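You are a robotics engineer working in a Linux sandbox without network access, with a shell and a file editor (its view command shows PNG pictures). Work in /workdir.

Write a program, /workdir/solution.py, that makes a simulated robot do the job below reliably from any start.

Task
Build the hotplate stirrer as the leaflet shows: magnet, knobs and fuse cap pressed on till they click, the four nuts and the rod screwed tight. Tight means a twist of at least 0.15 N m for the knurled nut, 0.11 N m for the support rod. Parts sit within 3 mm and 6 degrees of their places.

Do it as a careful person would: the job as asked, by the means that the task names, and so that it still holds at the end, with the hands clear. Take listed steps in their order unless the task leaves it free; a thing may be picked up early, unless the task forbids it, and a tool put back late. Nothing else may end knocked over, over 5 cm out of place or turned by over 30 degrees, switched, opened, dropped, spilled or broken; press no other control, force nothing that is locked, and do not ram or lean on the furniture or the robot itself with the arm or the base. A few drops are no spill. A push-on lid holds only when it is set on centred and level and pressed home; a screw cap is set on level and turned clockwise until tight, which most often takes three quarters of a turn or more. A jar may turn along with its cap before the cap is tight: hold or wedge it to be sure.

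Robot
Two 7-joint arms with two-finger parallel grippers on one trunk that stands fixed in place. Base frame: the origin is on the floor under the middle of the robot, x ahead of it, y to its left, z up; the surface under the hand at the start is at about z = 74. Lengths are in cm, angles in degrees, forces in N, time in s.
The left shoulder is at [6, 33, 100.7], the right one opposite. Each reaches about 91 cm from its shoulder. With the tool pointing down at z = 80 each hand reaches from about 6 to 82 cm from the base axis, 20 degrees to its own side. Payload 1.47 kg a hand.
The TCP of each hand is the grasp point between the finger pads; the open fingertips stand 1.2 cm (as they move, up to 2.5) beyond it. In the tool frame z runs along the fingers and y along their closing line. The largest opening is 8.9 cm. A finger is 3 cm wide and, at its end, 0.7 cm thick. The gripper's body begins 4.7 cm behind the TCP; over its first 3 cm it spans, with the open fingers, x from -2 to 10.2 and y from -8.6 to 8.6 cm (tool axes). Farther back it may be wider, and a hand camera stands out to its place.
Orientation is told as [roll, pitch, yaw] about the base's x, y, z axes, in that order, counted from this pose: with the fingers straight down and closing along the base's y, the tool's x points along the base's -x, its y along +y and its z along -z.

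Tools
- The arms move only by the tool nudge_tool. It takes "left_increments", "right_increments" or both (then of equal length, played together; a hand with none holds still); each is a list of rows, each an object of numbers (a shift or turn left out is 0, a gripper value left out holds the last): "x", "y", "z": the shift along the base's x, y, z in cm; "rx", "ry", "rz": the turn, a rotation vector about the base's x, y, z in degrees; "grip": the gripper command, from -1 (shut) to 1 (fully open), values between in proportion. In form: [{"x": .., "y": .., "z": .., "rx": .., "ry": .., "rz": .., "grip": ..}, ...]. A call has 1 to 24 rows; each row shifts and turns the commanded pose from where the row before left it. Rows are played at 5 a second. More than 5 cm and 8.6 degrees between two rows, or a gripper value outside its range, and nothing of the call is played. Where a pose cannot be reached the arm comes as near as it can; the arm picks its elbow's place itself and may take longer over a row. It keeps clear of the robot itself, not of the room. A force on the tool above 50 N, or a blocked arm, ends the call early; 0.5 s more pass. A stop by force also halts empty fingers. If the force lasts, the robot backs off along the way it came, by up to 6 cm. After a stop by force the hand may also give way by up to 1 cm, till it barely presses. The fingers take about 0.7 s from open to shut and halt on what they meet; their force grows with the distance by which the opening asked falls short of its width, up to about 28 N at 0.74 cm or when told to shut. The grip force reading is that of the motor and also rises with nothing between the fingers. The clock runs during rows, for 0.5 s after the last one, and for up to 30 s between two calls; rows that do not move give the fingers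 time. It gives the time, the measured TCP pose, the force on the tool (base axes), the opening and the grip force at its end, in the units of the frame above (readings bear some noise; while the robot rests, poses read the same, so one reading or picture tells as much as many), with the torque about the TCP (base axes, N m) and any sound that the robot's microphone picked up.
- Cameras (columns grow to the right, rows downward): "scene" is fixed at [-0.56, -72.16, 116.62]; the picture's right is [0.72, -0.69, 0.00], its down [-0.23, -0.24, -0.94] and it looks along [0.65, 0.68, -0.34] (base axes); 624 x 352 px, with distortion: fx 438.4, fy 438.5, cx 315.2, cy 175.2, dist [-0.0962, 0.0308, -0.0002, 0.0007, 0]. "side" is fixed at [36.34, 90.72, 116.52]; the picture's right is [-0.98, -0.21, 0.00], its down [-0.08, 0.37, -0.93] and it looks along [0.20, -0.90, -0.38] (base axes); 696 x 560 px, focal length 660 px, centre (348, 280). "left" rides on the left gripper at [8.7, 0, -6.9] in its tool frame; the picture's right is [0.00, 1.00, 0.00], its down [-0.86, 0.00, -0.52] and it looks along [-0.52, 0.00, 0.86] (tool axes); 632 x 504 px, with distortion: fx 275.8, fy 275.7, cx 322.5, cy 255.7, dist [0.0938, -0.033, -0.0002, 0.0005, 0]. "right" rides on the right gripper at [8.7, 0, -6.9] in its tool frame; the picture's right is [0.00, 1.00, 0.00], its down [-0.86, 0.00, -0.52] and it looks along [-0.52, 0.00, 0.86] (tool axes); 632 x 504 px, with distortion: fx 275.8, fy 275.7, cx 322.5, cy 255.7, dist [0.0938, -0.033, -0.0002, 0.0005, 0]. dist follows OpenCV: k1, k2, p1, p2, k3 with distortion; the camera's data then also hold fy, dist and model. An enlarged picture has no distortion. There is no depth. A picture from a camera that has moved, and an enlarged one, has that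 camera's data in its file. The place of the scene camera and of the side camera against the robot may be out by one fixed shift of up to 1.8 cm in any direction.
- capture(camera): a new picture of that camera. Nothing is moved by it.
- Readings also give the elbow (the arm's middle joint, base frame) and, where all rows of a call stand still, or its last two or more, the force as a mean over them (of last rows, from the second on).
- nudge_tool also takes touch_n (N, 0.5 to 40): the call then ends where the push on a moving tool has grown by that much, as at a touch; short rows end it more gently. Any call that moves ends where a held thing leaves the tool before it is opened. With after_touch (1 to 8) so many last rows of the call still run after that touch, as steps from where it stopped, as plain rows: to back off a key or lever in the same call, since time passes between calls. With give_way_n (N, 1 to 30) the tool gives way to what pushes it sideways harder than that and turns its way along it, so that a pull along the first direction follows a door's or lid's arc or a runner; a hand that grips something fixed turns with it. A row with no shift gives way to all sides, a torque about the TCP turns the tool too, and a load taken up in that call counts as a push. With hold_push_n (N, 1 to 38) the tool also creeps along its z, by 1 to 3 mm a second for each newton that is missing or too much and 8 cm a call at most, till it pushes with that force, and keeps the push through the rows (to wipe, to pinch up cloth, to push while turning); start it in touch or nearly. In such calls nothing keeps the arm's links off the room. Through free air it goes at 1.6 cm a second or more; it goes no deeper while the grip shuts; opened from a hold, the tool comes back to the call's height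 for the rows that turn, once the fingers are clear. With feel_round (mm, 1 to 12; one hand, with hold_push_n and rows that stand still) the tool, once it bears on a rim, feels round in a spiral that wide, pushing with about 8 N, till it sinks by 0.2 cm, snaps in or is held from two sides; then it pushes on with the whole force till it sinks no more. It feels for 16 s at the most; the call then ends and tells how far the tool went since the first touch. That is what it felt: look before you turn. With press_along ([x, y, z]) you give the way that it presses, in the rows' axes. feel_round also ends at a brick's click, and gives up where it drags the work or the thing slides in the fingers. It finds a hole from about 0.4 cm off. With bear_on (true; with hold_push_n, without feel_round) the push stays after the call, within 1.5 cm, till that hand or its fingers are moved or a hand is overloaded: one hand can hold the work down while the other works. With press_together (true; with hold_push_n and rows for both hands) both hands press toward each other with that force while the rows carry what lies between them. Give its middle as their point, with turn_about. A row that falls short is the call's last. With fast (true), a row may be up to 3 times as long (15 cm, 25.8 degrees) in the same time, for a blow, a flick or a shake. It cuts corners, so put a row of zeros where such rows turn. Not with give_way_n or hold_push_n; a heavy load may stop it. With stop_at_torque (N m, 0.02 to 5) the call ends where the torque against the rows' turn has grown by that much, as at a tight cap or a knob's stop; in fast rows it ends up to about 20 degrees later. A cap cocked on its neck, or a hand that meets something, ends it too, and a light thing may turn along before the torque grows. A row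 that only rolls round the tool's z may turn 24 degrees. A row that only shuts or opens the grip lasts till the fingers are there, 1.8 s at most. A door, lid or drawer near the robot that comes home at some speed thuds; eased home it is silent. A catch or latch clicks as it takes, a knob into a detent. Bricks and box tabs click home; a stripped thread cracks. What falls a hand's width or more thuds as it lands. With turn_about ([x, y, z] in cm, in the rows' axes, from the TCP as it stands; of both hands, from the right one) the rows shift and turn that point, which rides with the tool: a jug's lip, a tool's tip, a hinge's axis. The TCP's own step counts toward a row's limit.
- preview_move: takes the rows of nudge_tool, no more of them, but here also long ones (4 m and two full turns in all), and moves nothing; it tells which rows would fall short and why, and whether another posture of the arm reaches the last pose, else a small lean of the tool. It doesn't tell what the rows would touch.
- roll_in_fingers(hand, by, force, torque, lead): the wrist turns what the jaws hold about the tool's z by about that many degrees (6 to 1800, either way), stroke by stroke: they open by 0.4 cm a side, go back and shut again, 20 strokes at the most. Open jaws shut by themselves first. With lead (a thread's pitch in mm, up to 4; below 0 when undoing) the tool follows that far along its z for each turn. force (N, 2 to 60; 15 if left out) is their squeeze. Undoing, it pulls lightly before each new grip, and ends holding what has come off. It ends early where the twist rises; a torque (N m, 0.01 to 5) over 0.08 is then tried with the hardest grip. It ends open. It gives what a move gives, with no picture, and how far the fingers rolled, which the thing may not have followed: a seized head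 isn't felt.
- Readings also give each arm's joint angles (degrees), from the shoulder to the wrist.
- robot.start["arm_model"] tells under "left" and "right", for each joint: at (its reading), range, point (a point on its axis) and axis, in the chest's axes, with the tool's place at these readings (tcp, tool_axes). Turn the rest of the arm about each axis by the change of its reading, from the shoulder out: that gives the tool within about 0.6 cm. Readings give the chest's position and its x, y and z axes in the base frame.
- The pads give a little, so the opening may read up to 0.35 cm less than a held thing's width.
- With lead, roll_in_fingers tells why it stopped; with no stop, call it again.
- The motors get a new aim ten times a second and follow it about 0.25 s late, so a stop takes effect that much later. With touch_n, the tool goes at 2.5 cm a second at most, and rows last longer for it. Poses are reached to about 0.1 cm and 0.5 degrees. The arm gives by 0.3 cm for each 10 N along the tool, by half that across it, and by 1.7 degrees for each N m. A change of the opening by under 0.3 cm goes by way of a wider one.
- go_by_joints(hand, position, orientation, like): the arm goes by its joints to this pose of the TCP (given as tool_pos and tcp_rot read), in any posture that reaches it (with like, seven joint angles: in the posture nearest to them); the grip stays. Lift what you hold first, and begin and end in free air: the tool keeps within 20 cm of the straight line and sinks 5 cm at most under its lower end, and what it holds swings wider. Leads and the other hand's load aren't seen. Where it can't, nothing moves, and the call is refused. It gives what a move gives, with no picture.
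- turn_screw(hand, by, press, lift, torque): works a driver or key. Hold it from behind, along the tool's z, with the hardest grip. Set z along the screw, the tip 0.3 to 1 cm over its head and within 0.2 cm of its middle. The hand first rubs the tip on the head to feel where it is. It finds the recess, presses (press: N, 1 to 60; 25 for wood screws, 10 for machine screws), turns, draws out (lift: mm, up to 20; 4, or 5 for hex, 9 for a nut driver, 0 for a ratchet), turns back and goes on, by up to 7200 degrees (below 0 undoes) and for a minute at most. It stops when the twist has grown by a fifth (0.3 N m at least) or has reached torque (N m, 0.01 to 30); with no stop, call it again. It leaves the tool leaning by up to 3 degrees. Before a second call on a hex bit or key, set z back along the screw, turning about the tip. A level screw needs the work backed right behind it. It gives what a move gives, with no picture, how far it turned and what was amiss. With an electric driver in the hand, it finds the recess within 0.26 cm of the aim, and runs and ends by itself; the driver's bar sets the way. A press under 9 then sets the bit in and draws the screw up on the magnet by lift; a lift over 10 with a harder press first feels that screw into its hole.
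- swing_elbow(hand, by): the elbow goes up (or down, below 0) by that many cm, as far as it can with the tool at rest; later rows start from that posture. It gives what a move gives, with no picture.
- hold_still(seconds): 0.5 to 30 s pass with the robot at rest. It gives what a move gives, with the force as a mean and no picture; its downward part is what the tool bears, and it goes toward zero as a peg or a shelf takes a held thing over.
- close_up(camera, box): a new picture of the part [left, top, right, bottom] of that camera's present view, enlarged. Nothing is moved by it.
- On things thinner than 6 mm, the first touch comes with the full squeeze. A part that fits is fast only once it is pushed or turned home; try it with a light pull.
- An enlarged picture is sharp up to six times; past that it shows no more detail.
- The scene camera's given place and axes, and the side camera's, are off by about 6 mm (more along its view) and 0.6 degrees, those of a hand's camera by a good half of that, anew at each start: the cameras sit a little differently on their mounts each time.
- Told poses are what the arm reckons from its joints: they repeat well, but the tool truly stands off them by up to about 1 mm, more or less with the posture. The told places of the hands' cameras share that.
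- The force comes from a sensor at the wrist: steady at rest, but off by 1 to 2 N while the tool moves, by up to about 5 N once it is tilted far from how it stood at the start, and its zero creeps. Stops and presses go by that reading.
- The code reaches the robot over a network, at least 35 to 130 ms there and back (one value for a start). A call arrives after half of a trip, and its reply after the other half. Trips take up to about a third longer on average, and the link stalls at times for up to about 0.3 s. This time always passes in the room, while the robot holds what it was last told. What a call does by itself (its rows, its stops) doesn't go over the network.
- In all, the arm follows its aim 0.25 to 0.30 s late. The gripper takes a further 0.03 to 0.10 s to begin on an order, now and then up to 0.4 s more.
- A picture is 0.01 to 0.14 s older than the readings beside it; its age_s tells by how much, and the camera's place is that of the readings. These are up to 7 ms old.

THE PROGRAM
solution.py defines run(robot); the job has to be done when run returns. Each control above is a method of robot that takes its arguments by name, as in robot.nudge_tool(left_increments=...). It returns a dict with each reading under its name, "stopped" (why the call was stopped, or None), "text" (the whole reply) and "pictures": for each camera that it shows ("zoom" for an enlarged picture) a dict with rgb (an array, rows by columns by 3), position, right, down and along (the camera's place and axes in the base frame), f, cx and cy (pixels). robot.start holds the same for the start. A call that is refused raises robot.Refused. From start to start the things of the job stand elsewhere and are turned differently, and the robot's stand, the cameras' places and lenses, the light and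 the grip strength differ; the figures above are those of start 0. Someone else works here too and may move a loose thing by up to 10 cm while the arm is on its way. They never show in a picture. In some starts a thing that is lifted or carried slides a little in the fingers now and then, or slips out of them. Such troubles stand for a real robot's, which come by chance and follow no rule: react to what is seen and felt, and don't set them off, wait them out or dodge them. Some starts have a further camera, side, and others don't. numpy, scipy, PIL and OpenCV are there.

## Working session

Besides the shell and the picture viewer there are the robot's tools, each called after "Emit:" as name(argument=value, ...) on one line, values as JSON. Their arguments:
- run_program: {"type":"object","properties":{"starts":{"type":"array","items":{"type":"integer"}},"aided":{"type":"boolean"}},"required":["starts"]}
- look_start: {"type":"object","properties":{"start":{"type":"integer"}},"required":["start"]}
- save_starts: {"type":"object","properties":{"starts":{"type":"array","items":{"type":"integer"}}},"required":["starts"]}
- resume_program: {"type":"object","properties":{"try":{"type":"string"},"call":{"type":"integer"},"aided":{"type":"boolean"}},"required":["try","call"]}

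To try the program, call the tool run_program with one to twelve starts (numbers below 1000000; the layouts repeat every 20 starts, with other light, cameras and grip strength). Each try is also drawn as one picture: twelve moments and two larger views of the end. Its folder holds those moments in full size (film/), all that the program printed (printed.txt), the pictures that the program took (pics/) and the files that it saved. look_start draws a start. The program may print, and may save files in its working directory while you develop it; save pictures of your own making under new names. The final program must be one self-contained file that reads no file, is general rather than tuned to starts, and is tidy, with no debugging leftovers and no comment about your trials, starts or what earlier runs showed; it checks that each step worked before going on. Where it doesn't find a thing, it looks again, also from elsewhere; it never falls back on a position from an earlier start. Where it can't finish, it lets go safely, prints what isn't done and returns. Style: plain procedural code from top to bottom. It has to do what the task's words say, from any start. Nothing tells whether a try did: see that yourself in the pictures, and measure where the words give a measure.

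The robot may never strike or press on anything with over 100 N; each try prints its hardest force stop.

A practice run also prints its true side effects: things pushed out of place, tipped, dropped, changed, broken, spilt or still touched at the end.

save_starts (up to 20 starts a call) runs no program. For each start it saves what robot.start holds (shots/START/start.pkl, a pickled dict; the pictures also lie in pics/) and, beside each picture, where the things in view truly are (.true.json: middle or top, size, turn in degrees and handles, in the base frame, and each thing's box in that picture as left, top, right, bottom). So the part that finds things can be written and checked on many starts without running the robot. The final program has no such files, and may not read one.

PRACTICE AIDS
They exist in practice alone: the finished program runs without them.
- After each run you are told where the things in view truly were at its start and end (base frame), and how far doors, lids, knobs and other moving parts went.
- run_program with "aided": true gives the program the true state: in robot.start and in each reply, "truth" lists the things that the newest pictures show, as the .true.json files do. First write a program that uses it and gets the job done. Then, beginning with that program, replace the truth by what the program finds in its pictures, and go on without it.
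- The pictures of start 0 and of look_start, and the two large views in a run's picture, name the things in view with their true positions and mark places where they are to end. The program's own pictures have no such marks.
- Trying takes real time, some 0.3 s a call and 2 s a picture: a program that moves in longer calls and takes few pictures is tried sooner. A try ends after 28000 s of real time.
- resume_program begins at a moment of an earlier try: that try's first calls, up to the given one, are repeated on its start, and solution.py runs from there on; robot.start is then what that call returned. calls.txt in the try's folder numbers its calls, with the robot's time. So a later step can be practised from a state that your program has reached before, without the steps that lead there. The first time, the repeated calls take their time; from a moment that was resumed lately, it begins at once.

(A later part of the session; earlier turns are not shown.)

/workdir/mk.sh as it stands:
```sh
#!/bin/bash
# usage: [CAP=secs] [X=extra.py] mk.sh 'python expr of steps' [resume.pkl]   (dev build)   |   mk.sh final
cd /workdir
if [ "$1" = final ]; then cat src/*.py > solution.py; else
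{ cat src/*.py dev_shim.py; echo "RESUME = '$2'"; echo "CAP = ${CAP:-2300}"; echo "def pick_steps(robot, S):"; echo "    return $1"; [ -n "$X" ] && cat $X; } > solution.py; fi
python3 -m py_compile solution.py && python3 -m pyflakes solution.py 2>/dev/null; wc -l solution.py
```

```bash
cd /workdir; cat src/60_plan* src/70_handle*
```

```text
# ---------------------------------------------------------------- choosing grasps and places

# Where the fingers take each kind: x and y of the spot, how low the fingertips go, the way in which they close
# (0 is along y), the width there, and the opening with which they come.
GRIPS = {
    'housing': [(-5.2, 0, 3.3, 90, 0.55, 3.1)],
    'fuse': [(0, 0, 2.35, 0, 0.62, 2.0)], 'rod': [(0, 0, 16.0, 0, 1.0, 3.0)],
    'board': [(0, 0, 0.7, 90, 1.77, 2.9), (0, 0, 0.7, 0, 3.56, 4.8)],
    'panel': [(-0.1, 0, 0.48, 90, 2.4, 3.8), (-0.1, 0, 0.48, 0, 4.18, 5.4)],
    'motor': [(0, 0, 1.7, 0, 4.38, 5.7)], 'magnet': [(0, 0, 0.17, 0, 4.78, 6.0)], 'cap': [(0, 0, 0.5, 0, 2.06, 3.3)],
    'red knob': [(0, 0, 0.4, 0, 2.94, 4.2)], 'blue knob': [(0, 0, 0.4, 0, 2.94, 4.2)],
    'shield': [(0, 6.52, 0.28, 0, 0.15, 1.8)], 'heater': [(0, 0, 0.7, 0, 1.98, 2.7)],
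    'spacer': [(0, 0, 1.0, 0, 1.6, 2.8)], 'nut': [(0, 0, 0.17, 0, 2.16, 3.3)]}
LOOSE = 0.7


def first(pair):
    return pair[0]


def like_poses(kind, pose):
    """All the poses that a thing may as well be said to have."""
    axes = [pose[:3, :3]] if kind in SYMMETRY else [upright_along(pose[:3, 2]), upright_along(-pose[:3, 2])]
    return [centred(kind, middle_of(kind, pose), base @ turn([0, 0, yaw]))
            for base in axes[:2 if kind in REVERSIBLE else 1] for yaw in range(0, 360, SYMMETRY.get(kind, 15))]


def grasps_of(kind, steepest):
    """The ways to hold a kind, the plainest first. Each has the tool's pose in the thing's frame."""
    leans = [lean for lean in (0, 15, -15, 35, -35, 45, -45, 55, -55) if abs(lean) <= steepest]
    slides = (0, 0.4, -0.4, 0.75, -0.75, 1.1, -1.1) if steepest else (0,)
    grasps = []
    for rank, (x, y, low, way, width, opening) in enumerate(GRIPS[kind]):
        coming, leaving = [np.vstack([hand_points(width + 0.3), hand_points(wide)]) for wide in (opening, width + LOOSE)]
        for flip, lean, slide, rise in product((0, 180) if kind in SYMMETRY else (0,), leans, slides, (0, 0.25, 0.45)):
            axes = turn([0, 0, way + flip]) @ turn([0, lean, 0]) @ DOWN
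            pose = pose_of([x, y, low + rise] - axes @ [slide, 0, tip_reach(width)], axes)
            inner = carry(pose, coming[:, :3])
            drop = max(0, (coming[:, 3] - inner[:, 2]).max() + 0.02)
            if drop < 0.55 and distance_to(SHAPES[kind], inner).min() > 0.07:
                grasps.append(dict(cost=0.3 * rank + abs(lean) / 25 + abs(slide) + 3 * rise + 2 * drop, pose=pose, drop=drop,
                                   width=width, opening=opening, coming=coming, leaving=leaving))
    return sorted(grasps, key=lambda grasp: grasp['cost'])


def strain(job, hand, tool, wanted):
    """How awkward a tool pose is for the arm, given the winding that it would like; infinite where it is out of reach."""
    if tool[2, 2] > -0.5 or abs(tool[2, 1]) > 0.6:
        return np.inf
    spare, wound = spare_reach(job, hand, tool), winding(job, hand, tool)
    if spare < 1.2 or not 6 < wound < 350:
        return np.inf
    failures = sum(other == hand and off_by(tool, pose) < 5 for other, pose in job['failed'])
    return 0.5 * max(0, 4 - spare) + max(0, abs(wound - 175) - 145) / 20 + abs(wound - wanted) / 300 + 1 + tool[2, 2] + 2 * failures


def best_tool(job, hand, options, wanted, points, things, limit):
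    """Of some (cost, tool pose) pairs, the one that suits the arm best and leaves it room, if that costs under a limit."""
    best = (limit, None)
    for cost, tool in sorted([(cost + strain(job, hand, tool, wanted), tool) for cost, tool in options], key=first):
        if cost >= best[0]:
            break
        if (carry(tool, points[:, :3])[:, 2] - points[:, 3]).min() > TABLE and arm_room(job, hand, tool, points, things).min() > 0:
            room = min(arm_room(job, hand, shifted(tool, back * -tool[:3, 2]), points, things).min() for back in (0.5, 3.5))
            best = min(best, (cost + 5 * max(0, 0.5 - room), tool), key=first)
    return best


def plan(job, thing, goals, steepest, may_drop):
    """The cheapest way to take a thing and to bring it to one of some (cost, pose) goals; None if there is none."""
    kind, others = thing['kind'], all_but(job, thing)
    starts, best = like_poses(kind, thing['pose']), dict(cost=12.0)
    for grasp in grasps_of(kind, steepest):
        for hand in SIDE if may_drop or not grasp['drop'] else ():
            cost = grasp['cost'] + 0.4 * (hand != job['hand'])
            if cost >= best['cost']:
                continue
            wanted = wound_now(job, hand)
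            takes = [(cost, start @ grasp['pose']) for start in starts]
            cost, take = best_tool(job, hand, takes, wanted, grasp['coming'], others, best['cost'])
            if take is None:
                continue
            wanted = 165 + 400 * SIDE[hand] if kind == 'rod' else winding(job, hand, take)
            puts = [(cost + extra, shifted(goal @ grasp['pose'], [0, 0, grasp['drop']])) for extra, goal in goals]
            cost, put = best_tool(job, hand, puts, wanted, grasp['leaving'], others, best['cost'])
            if put is not None:
                best = dict(cost=cost, hand=hand, grasp=grasp, take=take, put=put)
    return best if 'hand' in best else None


def free_places(job, thing, hands, shunned):
    """Some (cost, pose) pairs at which a thing can stand level and in the clear, where one of the hands reaches it."""
    kind, bounds = thing['kind'], BOUNDS[thing['kind']]
    cells = CHART.reshape(-1, 3)
    ground = ground_at(job, cells)
    standing = [other for other in all_but(job, thing) + shunned if not other['kind'].endswith('mat')]
    free = room_at([dict(other, pose=shifted(other['pose'], [0, 0, 9])) for other in standing], cells + [0, 0, 10], 0 * ground) > 1
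    clear = 0
    for level, colour in ((TABLE, 'table'), (TABLE + MAT, 'mat')):
        usable = (free & (ground == level)).reshape(CHART.shape[:2]) & (cv2.blur(job['chart'][colour], (3, 3)) > 0.45)
        clear = clear + 0.5 * cv2.distanceTransform(np.uint8(usable), cv2.DIST_L2, 5)
    far = np.min([np.abs(gap(cells.T, job['shoulder'][hand]) - 48) for hand in hands], 0)
    costs = 0.35 * np.maximum(0, bounds[1] + 3 - clear.ravel()) + 0.3 * np.maximum(0, far - 16) + gap(cells.T, thing['pose'][:3, 3]) / 50
    costs[(clear.ravel() < bounds[1] + 0.3) | (far > 21)] = np.inf
    rim = [[x, y, 0] for x in np.linspace(*bounds[:2], 5) for y in np.linspace(*bounds[2:4], 7)]
    places = []
    for _ in range(6):
        cell = costs.argmin()
        for yaw in range(0, 360, 30) if np.isfinite(costs[cell]) else ():
            pose = flat_pose(*cells[cell, :2], ground[cell], yaw)
            if kind not in SYMMETRY or sample(clear, 2 * (carry(pose, rim) - cells[0])[None, :, 1::-1]).min() > 0.3:
                places.append((costs[cell], pose))
        costs[gap(cells.T, cells[cell]) < 8] = np.inf
    return places


def reach_over(job, hand, point):
    """The spare reach of a hand that points down at a point."""
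    return spare_reach(job, hand, pose_of(point, DOWN))


def housing_place(job):
    """Where on the bare table the housing should stand, so that the arms reach all its seats and the top plate."""
    housing = things_of(job, 'housing')[0]
    rods = things_of(job, 'rod')
    rod_hands = [hand for hand in SIDE if hand == 'left' or (rods and reach_over(job, hand, carry(rods[0]['pose'], [0, 0, 20])) > 2.5)]
    wishes = [(rod_hands, (11.3, 5, 25.5), 4.0), (['left'], (2.1, 0, 13), 2.0), (['left'], (11.3, -5, 12), 0.7)]
    wishes += [(['right'], (x, y, 13), 0.25) for x, y in STUDS + [(-9.6, 4.6), (-9.6, -4.6)]]
    # The farther the right hand must lean to get at the top plate, the more room it needs in front of it.
    corner = np.full(2, np.inf)
    for plate in things_of(job, 'top'):
        lack = max(0, 2.5 - reach_over(job, 'right', plate['pose'][:3, 3] + [0, -7.5, 4]))
        corner = plate['pose'][:2, 3] - [min(17.5, 11.5 + 0.6 * lack), 20]
    between_mats = np.abs(CHART[0, :, 1] - housing['pose'][1, 3]) < 7
    table_edge = CHART[np.argmax(cv2.blur(job['chart']['table'][:, between_mats], (1, 5)).mean(1) > 0.5), 0, 0]
    foot = surface(dict(blocks=[(-13.3, 13.3, -8.3, 8.3, 0, 0.1)]), 2.0, 0)[:, :3]
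    options = [(np.inf, housing['pose'])]
    for x, y in product(np.arange(-18, 0.1), np.arange(-5, 5.1, 0.5)):
        pose = shifted(housing['pose'], [x, y, 0])
        if (x, y) == (0, 0) or (ground_at(job, carry(pose, foot)).max() == TABLE and carry(pose, foot)[:, 0].min() > table_edge - 2):
            cost = sum(weight * max(0, 3 - max(reach_over(job, hand, carry(pose, seat)) for hand in hands)) for hands, seat, weight in wishes)
            cost += np.maximum(0, pose[:2, 3] - corner).sum() + 0.05 * np.hypot(x, 2 * y)
            options.append((cost + ((x, y) != (0, 0)) * (0.7 + 0.4 * len(in_the_way(job, pose))), pose))
    return min(options, key=first)[1]


def in_the_way(job, place):
    """The loose things that the housing would meet, or come too near, on its way to a place."""
    start = things_of(job, 'housing')[0]['pose']
    met = []
    for thing in things_of(job, *GRIPS):
        if thing['kind'] not in ('housing', *ON_MAT):
            points = carry(thing['pose'], surface(dict(blocks=[BOUNDS[thing['kind']]]), 3.0, 0)[:, :3])
            before, after = [distance_to(SHAPES['housing'], local(pose, points)).min() for pose in (start, place)]
            if after < min(1.5, before - 0.3):
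                met.append(thing)
    return met


# ---------------------------------------------------------------- surveying

# How many there are of each kind, in the order in which they are told apart best.
COUNTS = {'housing': 1, 'top': 1, 'shield': 1, 'heater': 1, 'rod': 1, 'fuse': 1, 'board': 1, 'panel': 1, 'magnet': 1,
          'motor': 1, 'red knob': 1, 'blue knob': 1, 'nut': 4, 'cap': 1, 'spacer': 4}

# Two rounds of lookouts for the left hand, mirrored for the right: x, y, z, lean and winding.
LOOKOUTS = [[(38, 23, 104, 0, 15), (60, 23, 104, 0, 15), (60, 23, 104, 25, 15)],
            [(48, 44, 102, 0, 15), (76, 33, 101, 35, 15), (44, 6, 102, 0, 40), (68, 12, 104, 25, 170)]]


def calibrate(job, hand):
    """Finds how a hand's camera sits on its mount, from the open fingers in its picture."""
    view = make_view(job['robot'].close_up(camera=hand, box=[130, 270, 510, 504])['pictures']['zoom'])
    error, support = camera_error(dict(view, camera=job['camera'][hand]), width_of(job, hand))
    if support > job['calibrated'][hand]:
        job['camera_error'][hand], job['calibrated'][hand] = error, support


def survey(job):
    """Looks over the table with both hands, from new places each time, and lists the things that are not known yet."""
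    rounds = job['surveys']
    job['surveys'] += 1
    views = []
    for hand in SIDE:
        take_turn(job, hand)
        own = []
        for x, y, z, lean, wound in LOOKOUTS[rounds % 2]:
            aside = 5 * direction(100 * rounds) * (rounds > 1)
            travel(job, hand, within_reach(job, hand, pointing_down(job, hand, [x, y * SIDE[hand], z] + aside, wound, lean)), 8.88)
            if job['calibrated'][hand] < 0.6:
                calibrate(job, hand)
            own.append(look(job, hand))
        tint = job['tint'].setdefault(hand, table_tint(own))
        for view in own:
            sort_colours(view, tint)
            view['hidden_by'] = view['hidden_by'][:1]
        views += own
    if not things_of(job, 'plates mat') or not things_of(job, 'parts mat'):
        job['chart'] = chart_of(views)
        job['things'] += [thing for thing in find_furniture(views, job['chart']) if not things_of(job, thing['kind'])]
    for kind, count in COUNTS.items():
        missing = count - len(things_of(job, kind))
        if missing > 0:
            found = [(merit - 0.4 * sum(gap(pose[:3, 3], place) < 2 for place in job['mistaken']), pose)
                     for merit, pose in sightings(views, kind, job['things'])]
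            job['things'] += [dict(kind=kind, pose=pose) for pose in best_of(found, missing)]


def set_pose(job, thing, pose):
    """Notes where a thing is. What is built into the housing moves with it."""
    thing['pose'] = pose
    for other in job['things']:
        if thing['kind'] == 'housing' and 'seat' in other:
            other['pose'] = pose @ other['seat']


def plain_face(view, pose):
    """Whether the middle of the top plate's face is evenly light in a view, as it is if the plate is really there."""
    pixels = project(view, carry(pose, [[x, y, BOUNDS['top'][5]] for x in range(-4, 5) for y in range(-4, 5)]))[0]
    dark, light = np.percentile(sample(view['lab'], pixels[None])[0, :, 0], [20, 80])
    return dark > max(40, 0.8 * light)


def inspect(job, thing):
    """Measures a thing from near by, from two sides. Forgets it, and tells so, if it is not there."""
    kind = thing['kind']
    middle, radius = middle_of(kind, thing['pose']), np.linalg.norm(BOUNDS[kind][1::2] * [1, 1, 0.5])
    distance = float(np.clip(9 + radius, 11, 18))
    hands = sorted(SIDE, key=lambda hand: max(60, gap(middle, job['shoulder'][hand])) + 3 * (hand != job['hand']))
    hand, tools = next(((hand, tools) for hand in hands if len(tools := viewpoints(job, hand, thing, distance)) == 2), (None, ()))
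    views = []
    for tool in tools:
        take_turn(job, hand)
        travel(job, hand, tool)
        views.append(look(job, hand, middle, radius + 2.5, thing))
    pose, support = measure(views, kind, middle, 2.0) if views else (None, 0)
    if support > 0.5 and pose[2, 3] > TABLE - 1 and (kind != 'top' or plain_face(views[0], pose)):
        for level, near in [(TABLE + MAT, 1.3)] if kind == 'rod' else [(TABLE, 0.29), (TABLE + MAT, 0.29)]:
            if tilt_of(pose) < 0.5 and abs(pose[2, 3] - level) < near:
                pose = fit(views, SHAPES[kind], shifted(pose, [0, 0, level - pose[2, 3]]), [0.3, 0.3, 0.001, 0.01, 0.01, 2], 0.2)[0]
        set_pose(job, thing, pose)
        return True
    job['things'] = all_but(job, thing)
    job['mistaken'].append(middle)
    return False


def fetch(job, kind):
    """A loose thing of a kind, freshly measured; the one last handled comes first."""
    for searches in range(5):
        if searches:
            survey(job)
        loose = [thing for thing in things_of(job, kind) if 'seat' not in thing]
        for thing in sorted(loose, key=lambda thing: (not thing.get('handled'), thing['pose'][0, 3])):
            if inspect(job, thing):
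                return thing
    raise LookupError(f'no {kind} was found')


def track_housing(job, hand):
    """Measures the housing anew from where the hand is."""
    housing = things_of(job, 'housing')[0]
    view = look(job, hand, subject=housing)
    pose, support = fit([view], SHAPES['housing'], housing['pose'], [0.3, 0.3, 0.03, 0.05, 0.05, 1.5], 0.3)
    if support < 0.4:
        job['housing_astray'] = True
        raise RuntimeError('the housing is not where it was')
    set_pose(job, housing, pose)


# ---------------------------------------------------------------- handling

def pick(job, thing, move):
    """Shuts the fingers on a thing, as a planned move says."""
    hand, take, grasp = move['hand'], move['take'], move['grasp']
    take_turn(job, hand)
    job['trying'] = (hand, take)
    travel(job, hand, take @ pose_of([0, 0, -3.5]), grasp['opening'])
    settle(job, hand, take @ pose_of([0, 0, -3.5]))
    thing['handled'] = True
    touched = move_to(job, hand, take, 0.35, touch_n=4)
    if touched and off_by(tool_of(job, hand), take) < 1.0:
        play(job, hand, [grip_row(grasp['width'] + 0.3)])
        touched = move_to(job, hand, take, 0.2, touch_n=4)
    if touched:
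        raise RuntimeError(f"the fingers met something at the {thing['kind']}")
    settle(job, hand, take)
    play(job, hand, [grip_row(0)])
    if not -0.45 < width_of(job, hand) - grasp['width'] < 0.25 or width_of(job, hand) < 0.02:
        raise RuntimeError(f"the fingers missed the {thing['kind']}")
    job['held'] = dict(hand=hand, thing=thing, pose=np.linalg.inv(grasp['pose']), width=width_of(job, hand), origin=take)
    job['trying'] = (hand, move['put'])


def lift(job):
    held = job['held']
    if shift_by(job, held['hand'], [0, 0, 2.0], 0.4, touch_n=9):
        let_go(job)
        raise RuntimeError(f"the {held['thing']['kind']} is caught")


def let_go(job):
    """Opens the fingers a little and draws them back."""
    hand = job['hand']
    kind = job['held']['thing']['kind'] if job['held'] else None
    job['held'] = None
    play(job, hand, [grip_row(width_of(job, hand) + (1.5 if kind in ('shield', 'housing') else LOOSE))])
    move_to(job, hand, within_reach(job, hand, tool_of(job, hand) @ pose_of([0, 0, -6.5 if kind == 'rod' else -4])), 1.0)


def set_down(job, put):
    """Lowers the held thing till the tool is at a pose, or till it touches, and lets go."""
    hand = job['hand']
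    travel(job, hand, shifted(put, [0, 0, 2.0]))
    settle(job, hand, shifted(put, [0, 0, 2.0]))
    shift_by(job, hand, [0, 0, -2.05], 0.15, touch_n=3)
    let_go(job)


def set_aside(job, thing, hands, shunned=()):
    """Stands a thing upright on a free place, where one of the hands can take it from above."""
    move = plan(job, thing, free_places(job, thing, hands, list(shunned)), 55, True)
    if move is None:
        raise RuntimeError(f"the {thing['kind']} cannot be taken where it is")
    pick(job, thing, move)
    lift(job)
    set_down(job, move['put'])
    thing['set_aside'] = True


def check_hold(job):
    """Measures how the held thing sits in the fingers."""
    held = job['held']
    kind, tool = held['thing']['kind'], tool_of(job, held['hand'])
    shape, guess = SHAPES[kind], tool @ held['pose']
    view = look(job, held['hand'], middle_of(kind, guess), np.linalg.norm(BOUNDS[kind][1::2] * [1, 1, 0.5]) + 1.5, held['thing'])
    swivel = 3.0 if kind in SYMMETRY else 1.0 if kind == 'rod' else 0.2
    pose, support = fit([view], shape, guess, [0.15, 0.05, 0.04, swivel, swivel, swivel], 0.7 if kind == 'shield' else 0.2, tool[:3, :3])
    slid = [(tool @ pose_of([x, 0, z + 2], turn([0, swing, 0])) @ pose_of([0, 0, -2]) @ held['pose'])
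            for x, z, swing in product((-0.3, 0, 0.3), (0, 0.3, 0.6, 1.0), (-14, -7, 0, 7, 14))]
    for guess in best_of(scan(view, shape, slid, 0.1, 0.1), 3) if support < 0.65 else ():
        other, other_support = fit([view], shape, guess, [0.3, 0.05, 0.3, swivel, 6, swivel], 0.2, tool[:3, :3])
        if other_support > support + 0.12:
            pose, support = other, other_support
    if support < 0.35:
        raise RuntimeError(f'the {kind} is not seen in the fingers')
    held['thing']['pose'], held['pose'] = pose, np.linalg.inv(tool) @ pose


def recover(job):
    """After a setback: puts back what is held, or else draws the hand back."""
    job['setbacks'] += 1
    if job['trying']:
        job['failed'].append(job['trying'])
    job['trying'] = None
    if job['held']:
        set_down(job, job['held']['origin'])
    else:
        let_go(job)
```

```bash
cd /workdir; cat src/80_top* src/85_screw* src/90_job*
```

```text
# ---------------------------------------------------------------- the top plate, which is carried between both hands

SQUEEZE = 14


def side_hold(job, hand, stations, things):
    """The cost and the tool's pose, in the plate's frame, of the best way for the shut fingers to bear on their side."""
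    side, tip, points = SIDE[hand], tip_reach(0), hand_points(0)
    corners = np.array([[x, y, tip] for x in (-1.5, 1.5) for y in (-0.7, 0.7)])
    away = heading(-local(stations[0], job['shoulder'][hand]))
    options = []
    for lean, outward, yaw in product((0, 10, 20, 30, 40), (0, 10), range(0, 360, 15)):
        axes = turn([-side * outward, 0, 0]) @ turn(-lean * direction(away + 90)) @ turn([0, 0, yaw]) @ DOWN
        tips = corners @ axes.T
        touching = tips[side * tips[:, 1] < (side * tips[:, 1]).min() + 0.05]
        hold = pose_of([0, side * 6.8, 1.5] - touching.mean(0), axes)
        inner = carry(hold, points[:, :3])
        if distance_to(SHAPES['top'], inner).min() > -0.1 and (side * inner[:, 1] - points[:, 3]).min() > 0.5:
            cost = lean / 25 + 0.2 * (outward == 0) - 0.5 * np.ptp(touching[:, 0]) * (np.ptp(touching[:, 2]) < 0.1)
            options.append((cost + max(strain(job, hand, station @ hold, 175) for station in stations[1::2]), hold))
    for cost, hold in sorted(options, key=first):
        ends = [stations[0] @ shifted(hold, [0, side * 0.7, 0]), stations[-1] @ shifted(hold, [0, side * 0.3, 0])]
        tools = ends + [station @ hold for station in stations]
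        if cost < 9 and all(spare_reach(job, hand, tool) > 1.5 and arm_room(job, hand, tool, points, things).min() > 0.25 for tool in tools):
            return cost, hold
    return np.inf, None


def plate_way(job, start, seat, things):
    """The stations on the plate's way past the rod to above its seat, and the hands' holds, that suit the arms best."""
    hover = shifted(seat, [0, 0, 3.0])
    raised = flat_pose(start[0, 3], start[1, 3], hover[2, 3] + 0.5, heading(start[:3, 0]))
    ways = []
    for share, aside in product((1.0, 0.7), (0.0, -2.0, -4.0)):
        corners = [start, raised, shifted(hover, [share * (start[0, 3] - seat[0, 3]), aside, 0.5]), shifted(hover, [0, aside, 0.5]), hover]
        stations = [start] + [pose for a, b in zip(corners, corners[1:]) for pose in between(a, b, 1.5)]
        costs, holds = zip(*[side_hold(job, hand, stations + [seat], things) for hand in SIDE])
        ways.append((sum(costs) + 0.1 * abs(aside + 2), stations, dict(zip(SIDE, holds))))
    cost, stations, holds = min(ways, key=first)
    if np.isinf(cost):
        raise RuntimeError('the hands have no room at the top plate')
    return stations, holds


def play_both(job, rows, **options):
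    """Plays up to 24 rows for each hand together. Tells whether they were stopped."""
    return bool(note(job, job['robot'].nudge_tool(**{hand + '_increments': rows[hand] for hand in SIDE}, **options))['stopped'])


def shift_both(job, plate, outward, up, count, **options):
    """Moves both hands apart, across the plate, and up."""
    steps = {hand: (side * outward * plate[:3, 1] + [0, 0, up]) / count for hand, side in SIDE.items()}
    return play_both(job, {hand: [dict(zip('xyz', map(float, steps[hand])))] * count for hand in SIDE}, **options)


def fingertips(job):
    return [carry(tool_of(job, hand), [0, 0, tip_reach(0)]) for hand in SIDE]


def between_hands(job):
    """A frame that goes with both hands: midway between them, with its y toward the left one."""
    left, right = fingertips(job)
    return flat_pose(*(left + right) / 2, heading(left - right) - 90)


def carry_between(job, plate, hold, poses, **options):
    """Moves the plate through some poses while the hands press on it. Tells whether it got to the last one."""
    for done in range(0, len(poses), 14):
        start, part = between_hands(job) @ hold, poses[done:done + 14]
        rows = rows_along([pose @ pose_of([0, 0, 1.5]) for pose in [start] + part])
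        middle = carry(start, [0, 0, 1.5]) - tool_of(job, 'right')[:3, 3]
        stopped = play_both(job, dict(left=rows, right=rows), hold_push_n=SQUEEZE, press_together=True, turn_about=middle.tolist(), **options)
        plate['pose'] = between_hands(job) @ hold
        if gap(*fingertips(job)) < job['span'] - 1.2:
            raise RuntimeError('the top plate has left the hands')
        if stopped or np.linalg.norm(plate['pose'][:3, 3] - part[-1][:3, 3]) > 1.3:
            return False
    return True


def lower_plate(job, plate, seat):
    """Measures the held plate and the housing under it, and lowers the plate till it is down over the heater."""
    housing = things_of(job, 'housing')[0]
    views = [look(job, hand, subject=plate) for hand in SIDE]
    pose, support = fit(views, SHAPES['top'], plate['pose'], [0.5, 0.3, 0.3, 2, 4, 2], 0.5)
    if support > 0.5:
        plate['pose'] = pose
    hold = np.linalg.inv(between_hands(job)) @ plate['pose']
    for view in views:
        view['hidden_by'] = [(SHAPES['top'], pose)] + [solid for solid in view['hidden_by'] if solid[0] is not SHAPES['housing']]
    seen = fit(views, SHAPES['housing'], housing['pose'], [0.2, 0.2, 0.03, 0.05, 0.05, 1], 0.25)[0]
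    seat = seen @ np.linalg.inv(housing['pose']) @ seat
    set_pose(job, housing, seen)
    for shift in [np.zeros(3)] + [0.3 * direction(way) for way in (0, 180, 90, 270, 45, 225, 135, 315)]:
        above = shifted(seat, shift + [0, 0, 1.4])
        level = shifted(above, [0, 0, max(0, plate['pose'][2, 3] - above[2, 3])])
        carry_between(job, plate, hold, between(plate['pose'], level, 0.4) + between(level, above, 0.6))
        carry_between(job, plate, hold, between(above, shifted(above, [0, 0, -1.6]), 0.12), touch_n=4)
        if plate['pose'][2, 3] < seat[2, 3] + 0.35:
            return


def carry_top(job, plate, seat):
    """Takes the top plate between the shut fingers of both hands, and sets it over the heater."""
    start = min(like_poses('top', plate['pose']), key=lambda pose: abs(heading(pose[:3, 0])))
    seat = squared_up('top', start, seat)
    stations, holds = plate_way(job, start, seat, all_but(job, plate))
    take_turn(job, 'left')
    for hand, side in SIDE.items():
        job['hand'], ready = hand, start @ shifted(holds[hand], [0, side * 0.7, 3.0])
        travel(job, hand, ready, 0)
        settle(job, hand, ready)
    try:
        if shift_both(job, start, 0, -3.0, 10, touch_n=4):
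            raise RuntimeError('the fingers met something at the top plate')
        shift_both(job, start, -0.65, 0, 4)
        job['span'] = gap(*fingertips(job))
        carry_between(job, plate, np.linalg.inv(between_hands(job)) @ start, [start] * 4)
        hold = np.linalg.inv(between_hands(job)) @ start
        if carry_between(job, plate, hold, between(start, stations[1], 0.3) + stations[2:]):
            lower_plate(job, plate, seat)
        else:
            passed = np.argmin([off_by(plate['pose'], station) for station in stations])
            carry_between(job, plate, hold, stations[passed:0:-1] + between(stations[1], start, 0.2))
    finally:
        shift_both(job, between_hands(job), 0.6, 0, 3)
        shift_both(job, start, 0, 6, 4)
        park(job, 'right')
        job['hand'] = 'left'


# ---------------------------------------------------------------- screwing

# For what is screwed: the z in the housing at which its thread begins, the pitch, and the twist that counts as tight.
THREADS = {'nut': (8.95, 0.1, 0.15), 'rod': (6.6, 0.125, 0.11)}
LAST_TURN = 30


def free_windings(job, hand, point, width, things):
    """The two ends of the widest sweep that a hand pointing down at a point has room for, in clockwise order."""
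    runs, points = [[]], hand_points(width)
    for wound in range(15, 340, 9):
        if arm_room(job, hand, pointing_down(job, hand, point, wound), points, things).min() > 0:
            runs[-1].append(wound)
        else:
            runs.append([])
    sweep = max(runs, key=len)
    if len(sweep) < 7:
        raise RuntimeError('there is no room to turn the hand')
    return (sweep[-1], sweep[0])[::SIDE[hand]]


def roll_by(job, hand, angle, sink=0.0, **options):
    """Turns a hand that points down clockwise by an angle, while it sinks. Tells whether it was stopped."""
    count = max(1, int(np.ceil(abs(angle) / 24)))
    return play(job, hand, [dict(rz=-angle / count, z=-sink / count)] * count, **options)


def shut_on(job, hand, kind):
    play(job, hand, [grip_row(0)])
    if abs(width_of(job, hand) - GRIPS[kind][0][4]) > 0.3:
        raise RuntimeError(f'the fingers missed the {kind}')


def loosen(job, hand, kind):
    play(job, hand, [grip_row(GRIPS[kind][0][4] + LOOSE)])


def screw_down(job, seat):
    """Turns the held thing down its thread, stroke by stroke, till it is stiff. The fingers end loose round it."""
    hand, held = job['hand'], job['held']
    kind, foot, tool = held['thing']['kind'], held['thing']['pose'][:3, 3], tool_of(job, hand)
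    pitch, depth, top = THREADS[kind][1], max(0, foot[2] - seat[2, 3]), np.r_[foot[:2], tool[2, 3]]
    start, end = free_windings(job, hand, top - [0, 0, depth - 0.1], held['width'] + LOOSE, all_but(job, held['thing']))
    if kind == 'rod':
        # The rod must not be let go before its thread has caught.
        angles = np.arange(0, max(9, SIDE[hand] * (wound_now(job, hand) - end)), 8)
        stroke = [pose_of(foot, turn([0, 0, -angle])) @ shifted(tool, -foot - [0, 0, pitch * angle / 360]) for angle in angles]
        play(job, hand, rows_along(stroke), stop_at_torque=0.06)
    job['held'], turned, stiff = None, 0, 0
    while True:
        loosen(job, hand, kind)
        if SIDE[hand] * (wound_now(job, hand) - end) < LAST_TURN + 20:
            roll_by(job, hand, SIDE[hand] * (wound_now(job, hand) - start))
        wound = wound_now(job, hand)
        goal = pointing_down(job, hand, top - [0, 0, min(depth, pitch * turned / 360)], wound)
        if off_by(tool_of(job, hand), goal) > 0.25:
            move_to(job, hand, goal)
        if stiff == 2 or turned > 3200:
            return
        shut_on(job, hand, kind)
        sweep = SIDE[hand] * (wound - end)
        stiff = stiff + 1 if roll_by(job, hand, sweep, pitch * sweep / 360, stop_at_torque=0.06) else 0
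        turned += max(20, SIDE[hand] * (wound - wound_now(job, hand)))


def tighten_nut(job):
    """Twists the nut with the hardest grip till the wrist feels more than the twist that counts as tight."""
    hand = job['hand']
    tool = tool_of(job, hand)
    for beyond in (0.055, 0.04, 0.025, 0.015):
        shut_on(job, hand, 'nut')
        if play(job, hand, [dict(rz=-2.0)] * 24, stop_at_torque=THREADS['nut'][2] + beyond):
            return
        loosen(job, hand, 'nut')
        move_to(job, hand, tool)
    raise RuntimeError('the nut does not get tight')


def helping_pose(job, hand, rod):
    """The pose with which a hand best leans in to take the rod by its middle."""
    points, best = hand_points(3.0), (np.inf, None)
    things = all_but(job, rod) + [dict(kind='hand', pose=tool_of(job, OTHER[hand]))]
    for way, lean, height in product(range(0, 360, 10), (50, 60, 70), (8.5, 10, 11.5)):
        place = carry(rod['pose'], [0, 0, height])
        tools = [pose_of(place, turn([0, 0, way - angle]) @ turn([0, -lean, 0]) @ DOWN) for angle in (0, LAST_TURN)]
        tools += [tools[0] @ pose_of([0, 0, -back]) for back in (5, 12)]
        spare, wound = np.array([(spare_reach(job, hand, tool), winding(job, hand, tool)) for tool in tools]).T
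        aside = abs(wrapped(way - LAST_TURN / 2 + 30 * SIDE[hand] - heading(place - job['shoulder'][hand])))
        failures = sum(other == hand and off_by(tools[0], pose) < 5 for other, pose in job['failed'])
        cost = aside / 30 + abs(lean - 60) / 40 + 0.3 * max(0, 6 - spare.min()) + 2 * failures
        if cost < best[0] and spare.min() > 1.5 and np.abs(wound - 180).max() < 160 and np.ptp(wound) < 90:
            room = min(arm_room(job, hand, tool, points, things).min() for tool in tools)
            best = min(best, (cost + 2 * (2 - room) if room > 0.3 else np.inf, tools[0]), key=first)
    if best[1] is None:
        raise RuntimeError('there is no room for a second hand at the rod')
    return best[1]


def twist_felt(job):
    """The twist about the vertical that both wrists feel together."""
    return sum(job['read'][hand + '_torque'][2] for hand in SIDE)


def tighten_rod(job, rod):
    """One hand slips on the smooth rod before it is tight, so the other takes it lower down and both twist it."""
    upper, lower = job['hand'], OTHER[job['hand']]
    roll_by(job, upper, SIDE[upper] * (wound_now(job, upper) - 180) - LAST_TURN / 2)
    move_to(job, upper, pointing_down(job, upper, carry(rod['pose'], [0, 0, 20.6]), wound_now(job, upper)))
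    tool = helping_pose(job, lower, rod)
    job['trying'] = (lower, tool)
    try:
        travel(job, lower, tool @ pose_of([0, 0, -12]), 3.0)
        move_to(job, lower, tool @ pose_of([0, 0, -5]))
        if move_to(job, lower, tool, 0.5, touch_n=5) or off_by(tool_of(job, lower), tool) > 1:
            raise RuntimeError('the second hand did not get to the rod')
        for _ in range(4):
            idle = twist_felt(job)
            for hand in SIDE:
                shut_on(job, hand, 'rod')
            play_both(job, {hand: [dict(rz=-LAST_TURN / 20)] * 20 for hand in SIDE})
            twist = twist_felt(job)
            play_both(job, {hand: [grip_row(2.5)] + [dict(rz=LAST_TURN / 4)] * 4 for hand in SIDE})
            if twist - (idle + twist_felt(job)) / 2 > THREADS['rod'][2] + 0.015:
                return
        raise RuntimeError('the rod does not get tight')
    finally:
        loosen(job, lower, 'rod')
        move_to(job, lower, within_reach(job, lower, tool_of(job, lower) @ pose_of([0, 0, -12])))
        park(job, lower)


# ---------------------------------------------------------------- the job

# The steps in the leaflet's order. Each has a kind, the x, y and z of its foot in the housing once it is home,
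# the z at which it first meets its seat, and the force with which it is pushed there.
STEPS = [('fuse', 11.31, -5, 5.8, 8.0, 4), ('board', -9.0, 0, 3.6, 4.5, 6), ('motor', 2.11, 0, 1.4, 2.3, 8),
         ('cap', 11.31, -5, 7.5, 9.0, 16), ('panel', -8.9, 0, 5.8, 7.4, 5), ('magnet', 2.11, 0, 4.6, 5.55, 12),
         ('red knob', -9.6, 4.62, 6.2, 7.4, 16), ('blue knob', -9.6, -4.62, 6.2, 7.4, 16),
         ('shield', 2.11, 0, 5.8, 9.33, 4), *[('spacer', x, y, 5.95, 9.33, 4) for x, y in STUDS],
         ('heater', 2.11, 0, 7.95, 9.33, 6), *[('nut', x, y, 8.3, 9.33, 4) for x, y in STUDS],
         ('top', 2.11, 0, 7.45, 9.33, 4), ('rod', 11.31, 5, 5.8, 7.1, 4)]
CLICKING = ('cap', 'magnet', 'red knob', 'blue knob')


def new_job(robot):
    start = robot.start
    job = dict(robot=robot, read={}, things=[], hand='left', held=None, trying=None, clicked=False, housing_astray=True,
               setbacks=0, surveys=0, drags=0, failed=[], mistaken=[], tint={})
    note(job, start)
    job['shoulder'] = {hand: np.array(start['chest position']) + [6, 33 * side, 0] for hand, side in SIDE.items()}
    job['lens'] = {hand: start['pictures'][hand] for hand in SIDE}
    job['camera'] = {hand: np.linalg.inv(tool_of(job, hand)) @ make_view(job['lens'][hand])['camera'] for hand in SIDE}
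    job['camera_error'] = {hand: np.eye(4) for hand in SIDE}
    job['calibrated'] = {hand: 0.0 for hand in SIDE}
    return job


def seat_of(job, step, z=None):
    return things_of(job, 'housing')[0]['pose'] @ pose_of([step[1], step[2], step[3] if z is None else z])


def squared_up(kind, pose, seat):
    """A seat's pose, turned as nearly like a thing's pose as the thing's symmetry allows."""
    own = heading(pose[:3, 0] + np.cross(pose[:3, 1], [0, 0, 1]))
    return flat_pose(*seat[:3, 3], own + (wrapped(heading(seat[:3, 0]) - own, SYMMETRY[kind]) if kind in SYMMETRY else 0))


def is_at(kind, pose, seat, above=0.25):
    """Whether a thing stands square on a seat, or at most some way above it."""
    turned = np.linalg.norm(turn_vector(squared_up(kind, pose, seat)[:3, :3] @ pose[:3, :3].T))
    return gap(pose[:3, 3], seat[:3, 3]) < 0.5 and -0.4 < pose[2, 3] - seat[2, 3] < above and turned < 5


def set_housing(job):
    """Drags the housing by its divider to where the arms reach all its seats. Tells whether it stands there."""
    housing = fetch(job, 'housing')
    job['housing_astray'] = False
    place = housing_place(job)
    if gap(place[:3, 3], housing['pose'][:3, 3]) < 0.9 + 0.5 * job['drags']:
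        return True
    for thing in in_the_way(job, place):
        if inspect(job, thing):
            set_aside(job, thing, ['right'], [dict(housing, pose=place)])
    move = plan(job, housing, [(0, place)], 35, False)
    if move is None:
        raise RuntimeError('the housing cannot be taken')
    pick(job, housing, move)
    shift = place[:3, 3] - housing['pose'][:3, 3]
    shift_by(job, move['hand'], shift * (1 + 0.6 / np.linalg.norm(shift)), 0.6, touch_n=30)
    let_go(job)
    job['drags'] += 1
    return False


def put_in(job, step, put):
    """Brings the held thing over its seat, lowers it and pushes it as deep as it goes without turning."""
    kind, _, _, foot, rim, push = step
    held, hand = job['held'], job['hand']
    foot = THREADS[kind][0] if kind in THREADS else foot
    rise = max(rim, 5.0) + 1.2 - foot
    travel(job, hand, shifted(put, [0, 0, rise]))
    for _ in range(3):
        check_hold(job)
        track_housing(job, hand)
        seat = squared_up(kind, held['thing']['pose'], seat_of(job, step, foot))
        put = seat @ np.linalg.inv(held['pose'])
        settle(job, hand, shifted(put, [0, 0, rise]), held['pose'][:3, 3])
        if not move_to(job, hand, shifted(put, [0, 0, rim - foot + 0.5]), 0.4, touch_n=4):
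            settle(job, hand, shifted(put, [0, 0, rim - foot + 0.5]), held['pose'][:3, 3])
            shift_by(job, hand, [0, 0, foot - rim - 0.75], 0.12, touch_n=2.5)
        margin = min(0.3, 0.6 * (rim - foot))
        feel = dict(feel_round=3) if held['thing']['pose'][2, 3] > seat[2, 3] + margin else {}
        play(job, hand, [{}] * 5, hold_push_n=push, press_along=[0, 0, -1], **feel)
        if held['thing']['pose'][2, 3] < seat[2, 3] + margin or (kind in CLICKING and job['clicked']):
            return
        shift_by(job, hand, [0, 0, seat[2, 3] + rise - held['thing']['pose'][2, 3]], 0.5, touch_n=9)
    raise RuntimeError(f'the {kind} does not go into its seat')


def press_home(job, step):
    """Presses on a thing with shut fingers till it clicks."""
    kind = step[0]
    top = seat_of(job, step, step[3] + BOUNDS[kind][5] + tip_reach(0))
    options = [(0, pose @ pose_of([0, 0, 0], DOWN)) for pose in like_poses('cap', top)]
    for hand in sorted(SIDE, key=lambda hand: hand != job['hand']):
        tool = best_tool(job, hand, options, 100, hand_points(0), [thing for thing in job['things'] if thing['kind'] != kind], 9)[1]
        if tool is not None:
            take_turn(job, hand)
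            travel(job, hand, shifted(tool, [0, 0, 2]), 0)
            shift_by(job, hand, [0, 0, -2.3], 0.12, touch_n=3)
            for force in (15, 28):
                if not job['clicked']:
                    play(job, hand, [{}] * 6, hold_push_n=force)
            shift_by(job, hand, [0, 0, 4], 1.0)
            return
    raise RuntimeError(f'no hand reaches the {kind}')


def seen_home(job, thing, step):
    """Whether a thing sits in its seat, as seen from where the hand is or else from two sides."""
    kind = thing['kind']
    seat = squared_up(kind, thing['pose'], seat_of(job, step))
    thing['pose'] = seat
    view = look(job, job['hand'], middle_of(kind, seat), np.linalg.norm(BOUNDS[kind][1::2] * [1, 1, 0.5]) + 1.5, thing)
    pose, support = fit([view], SHAPES[kind], seat, [0.05, 0.05, 0.4, 1, 1, 1], 0.25)
    if support > 0.5 and is_at(kind, pose, seat) and (kind != 'top' or plain_face(view, pose)):
        return True
    return inspect(job, thing) and is_at(kind, thing['pose'], seat)


def build_in(job, step):
    """One go at a step. Tells whether the step is done."""
    kind = step[0]
    thing = fetch(job, kind)
    home, seat = seat_of(job, step), seat_of(job, step, THREADS[kind][0] if kind in THREADS else None)
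    started = is_at(kind, thing['pose'], home, seat[2, 3] - home[2, 3] + 0.25)
    job['clicked'] = job['clicked'] and started
    if kind == 'top':
        carry_top(job, thing, seat)
    elif kind in THREADS or not started:
        upright = kind in (*CLICKING, *THREADS, 'shield', 'heater')
        move = plan(job, thing, [(0, pose) for pose in like_poses(kind, seat) if pose[2, 2] > 0], 0 if upright else 35, False)
        if move is None and kind in ON_MAT:
            raise RuntimeError(f'no hand can bring the {kind} to its seat')
        if move is None or (move['cost'] > 6 and not thing.get('set_aside') and kind not in ON_MAT):
            set_aside(job, thing, [hand for hand in SIDE if reach_over(job, hand, seat[:3, 3] + [0, 0, 5]) > 1.5] or SIDE)
            return False
        pick(job, thing, move)
        if not started:
            lift(job)
            put_in(job, step, move['put'])
        if kind in THREADS:
            screw_down(job, seat_of(job, step))
            thing['pose'][2, 3] = home[2, 3]
            tighten_nut(job) if kind == 'nut' else tighten_rod(job, thing)
        let_go(job)
    job['trying'] = None
    if not seen_home(job, thing, step):
        raise RuntimeError(f'the {kind} is not in its seat')
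    if kind in CLICKING and not job['clicked']:
        press_home(job, step)
    thing['seat'] = np.linalg.inv(things_of(job, 'housing')[0]['pose']) @ squared_up(kind, thing['pose'], seat_of(job, step))
    job['clicked'] = False
    return True


def persevere(job, step):
    """Goes at a step, with the housing in place, till it is done or has failed too often."""
    failures = (RuntimeError, job['robot'].Refused)
    troubled = False
    for _ in range(12):
        try:
            if troubled:
                recover(job)
            troubled = False
            if job['housing_astray']:
                job['housing_astray'] = not set_housing(job)
            elif build_in(job, step):
                return
        except failures as trouble:
            print('setback:', trouble)
            troubled = True
    raise LookupError(f'the {step[0]} could not be built in')


def run(robot):
    job = new_job(robot)
    for done, step in enumerate(STEPS):
        try:
            persevere(job, step)
        except LookupError as trouble:
            print(f'Stopped: {trouble}. Not done:', ', '.join(step[0] for step in STEPS[done:]))
            break
    for hand in SIDE:
        try:
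            if held_by(job, hand):
                recover(job)
            park(job, hand)
        except (RuntimeError, robot.Refused) as trouble:
            print(f'The {hand} hand is not clear:', trouble)
```

```bash
cd /workdir; cat dev_shim.py; cat ed.py; nproc; free -g
```

```text
# ======== development shim (not part of the final program)
import time as _time, pickle as _pickle, os as _os, sys as _sys
np.set_printoptions(precision=2, suppress=True, linewidth=220)
_T0 = _time.time(); _D = dict(calls=0, t=0.0, n=0, log=open('trace.txt', 'w'), truth={})
_NAME = {'housing':'hotplate housing','top':'white top plate','board':'circuit board','panel':'control panel','motor':'stirrer motor','magnet':'ring magnet','red knob':'red knob','blue knob':'blue knob','cap':'fuse cap','spacer':'ceramic spacer','shield':'heat shield','heater':'heater plate','fuse':'fuse'}
def _log(*a):
    print('[%d %.0f %.0f]' % (_D['calls'], _D['t'], _time.time() - _T0), *a, file=_D['log'], flush=True)
class _Robot:
    def __init__(self, robot): self.r = robot; self.start = robot.start; self.Refused = robot.Refused
    def __getattr__(self, name):
        def call(**kw):
            try: reply = getattr(self.r, name)(**kw)
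            except self.r.Refused as e:
                _log('REFUSED', name, e); raise
            if reply.get('time_s', 0) > CAP: raise KeyError('robot time cap')
            _D['calls'] += 1; _D['t'] = reply.get('time_s', _D['t'])
            if 'truth' in reply: _D['truth'] = reply['truth']
            extra = [l[:170] for l in reply['text'].split('\n') if not l.startswith(('left', 'right', 'time', 'chest', 'stopped', 'stops so'))]
            if name != 'close_up':
                hs = [h for h in ('left', 'right') if h + '_increments' in kw or kw.get('hand') == h]
                n = len(kw.get(hs[0] + '_increments', [])) if hs else 0
                opts = {k: (np.round(v, 1).tolist() if isinstance(v, list) else v) for k, v in kw.items() if not k.endswith('increments') and k not in ('press_along', 'like')}
                _log('   .', name[:5], n, opts or '', *['%s %s %s F%s T%s w%.2f/%.0f q%s' % (h[0], reply[h + '_tool_pos'], reply[h + '_tcp_rot'], reply.get(h + '_mean force', reply[h + '_ft_force']), reply[h + '_torque'], reply[h + '_width'], reply[h + '_finger_force'], [round(q) for q in reply[h + '_joint angles']]) for h in hs], (reply['stopped'] or '')[:90], extra or '')
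            return reply
        return call
def _pp(kind, pose):
    return '%s yaw %.1f tilt %.1f' % (middle_of(kind, pose), heading(pose[:3, 0]), tilt_of(pose))
def _kind(shape): return next((k for k, s in SHAPES.items() if s is shape), None)
def _draw(view, shape, pose):
    im = (255 * (view['rgb'] / 255.) ** .7).astype(np.uint8)
    P, N, _ = visible_edges(view, shape, pose)
    if len(P) >= 3:
        off, cl = nearest_edges(view, P, N, shape['rough']); px, sc = project(view, P)
        for p, o, c, s in zip(px, off, cl, sc):
            cv2.circle(im, tuple(int(v) for v in np.round(p * 8)), 11, (0, 255, 0) if c > .5 and abs(o) < 1.3 * max(shape['rough'], .8 / s) else (255, 0, 255), -1, cv2.LINE_AA, 3)
    return cv2.resize(im, (474, 378), interpolation=cv2.INTER_AREA)
def _report(tag, views, kind, guess, pose, support, extra=None):
    _D['n'] += 1
    tr = [t for t in _D['truth'] if t['name'] == _NAME.get(kind)]
    tr = min(tr, key=lambda t: gap(t['centre'], middle_of(kind, pose))) if tr else None
    _log(tag, '#%d' % _D['n'], kind, _pp(kind, pose), 'support %.2f' % support, 'moved', middle_of(kind, pose) - guess, ('TRUE %s %.0f T%.0f' % (tr['centre'], wrapped(tr['yaw'] + 90), tr['tilt'])) if tr else '')
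    _os.makedirs('fits', exist_ok=True)
    cv2.imwrite('fits/%03d_%s_%s.jpg' % (_D['n'], tag, kind.replace(' ', '')), np.hstack([_draw(v, SHAPES[kind], pose) for v in views])[..., ::-1])
    slim = [dict({k: v[k] for k in ('camera', 'f', 'centre', 'hidden_by', 'tool')}, png=cv2.imencode('.jpg', v['rgb'], [cv2.IMWRITE_JPEG_QUALITY, 96])[1]) for v in views]
    _pickle.dump(dict(tag=tag, kind=kind, views=slim, guess=guess, pose=pose, support=support, truth=tr, extra=extra), open('fits/%03d.pkl' % _D['n'], 'wb'))
_fit, _measure = fit, measure
def fit(views, shape, guess, slack, reach=0.3, axes=np.eye(3)):
    pose, support = _fit(views, shape, guess, slack, reach, axes); who = _sys._getframe(1).f_code.co_name
    if who in ('check_hold', 'track_housing', 'seen_home', 'lower_plate'):
        _report(who, views, _kind(shape), middle_of(_kind(shape), guess), pose, support, (guess, slack, reach, axes))
    return pose, support
def measure(views, kind, middle, span, ways=None):
    pose, support = _measure(views, kind, middle, span, ways)
    if _sys._getframe(1).f_code.co_name == 'inspect': _report('inspect', views, kind, middle, pose, support)
    return pose, support
def _wrap(name, after=None):
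    inner = globals()[name]
    def outer(job, *a, **k):
        t0 = _time.process_time()
        if not after: _log(name, *[x['kind'] if isinstance(x, dict) and 'kind' in x else x for x in a if isinstance(x, (str, tuple)) or (isinstance(x, dict) and 'kind' in x)])
        try: out = inner(job, *a, **k)
        except Exception as e:
            if name in ('build_in', 'set_housing', 'recover'): _log('TROUBLE in', name, repr(e))
            raise
        if after: _log(name, after(job, out, *a), 'cpu %.1f' % (_time.process_time() - t0))
        return out
    globals()[name] = outer
for _n in ('pick', 'lift', 'put_in', 'set_down', 'let_go', 'screw_down', 'press_home', 'recover', 'build_in', 'set_housing', 'carry_top', 'ease', 'set_aside', 'tighten_nut', 'tighten_rod'): _wrap(_n)
_wrap('plan', lambda job, m, *a: m and '%s cost %.1f lean %.0f drop %.2f take %s w%.0f put %s w%.0f' % (m['hand'], m['cost'], 180 - tilt_of(m['grasp']['pose']), m['grasp']['drop'], m['take'][:3, 3], winding(job, m['hand'], m['take']), m['put'][:3, 3], winding(job, m['hand'], m['put'])))
_wrap('survey', lambda job, out: ' '.join('%s(%.0f,%.0f)' % (t['kind'], *t['pose'][:2, 3]) for t in job['things'] if 'seat' not in t) + ' calibrated %s' % job['calibrated'])
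_wrap('housing_place', lambda job, out: out[:2, 3] - things_of(job, 'housing')[0]['pose'][:2, 3])
_wrap('helping_pose', lambda job, out, *a: '%s z%s x%s' % (out[:3, 3], out[:3, 2], out[:3, 0]))
_wrap('free_windings', lambda job, out, *a: out)
_wrap('plate_way', lambda job, out, *a: ' '.join('%s %s z%s x%s' % (h, o[:3, 3], o[:3, 2], o[:3, 0]) for h, o in out[1].items()))
_persevere, _new_job, _run = persevere, new_job, run
def persevere(job, step):
    _pickle.dump({k: v for k, v in job.items() if k != 'robot'}, open('job_%03d_%s.pkl' % (_D['calls'], step[0].replace(' ', '')), 'wb'))
    _persevere(job, step)
    _log('DONE', step[0])
def new_job(robot):
    if not RESUME: return _new_job(robot)
    job = _pickle.load(open(RESUME, 'rb')); job['robot'] = robot; note(job, robot.start); return job
def run(robot):
    global STEPS
    STEPS = pick_steps(robot, STEPS)
    try: _run(_Robot(robot))
    finally: print('robot time %.0f, real %.0f, cpu %.0f, calls %d' % (_D['t'], _time.time() - _T0, _time.process_time(), _D['calls']))
def sub(f,a,b,n=1):
    s=open('/workdir/src/'+f).read(); assert s.count(a)>=1,(f,a); open('/workdir/src/'+f,'w').write(s.replace(a,b) if n==0 else s.replace(a,b,n))
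def cut(f,start,end,new):
    s=open('/workdir/src/'+f).read(); i=s.index(start); j=s.index(end,i) if end else len(s); open('/workdir/src/'+f,'w').write(s[:i]+new+s[j:])
2
               total        used        free      shared  buff/cache   available
Mem:               3           0           3           0           0           3
Swap:              0           0           0
```

```bash
cd /workdir; CAP=520 ./mk.sh 'S[19:]'
```

```text
1844 solution.py
```

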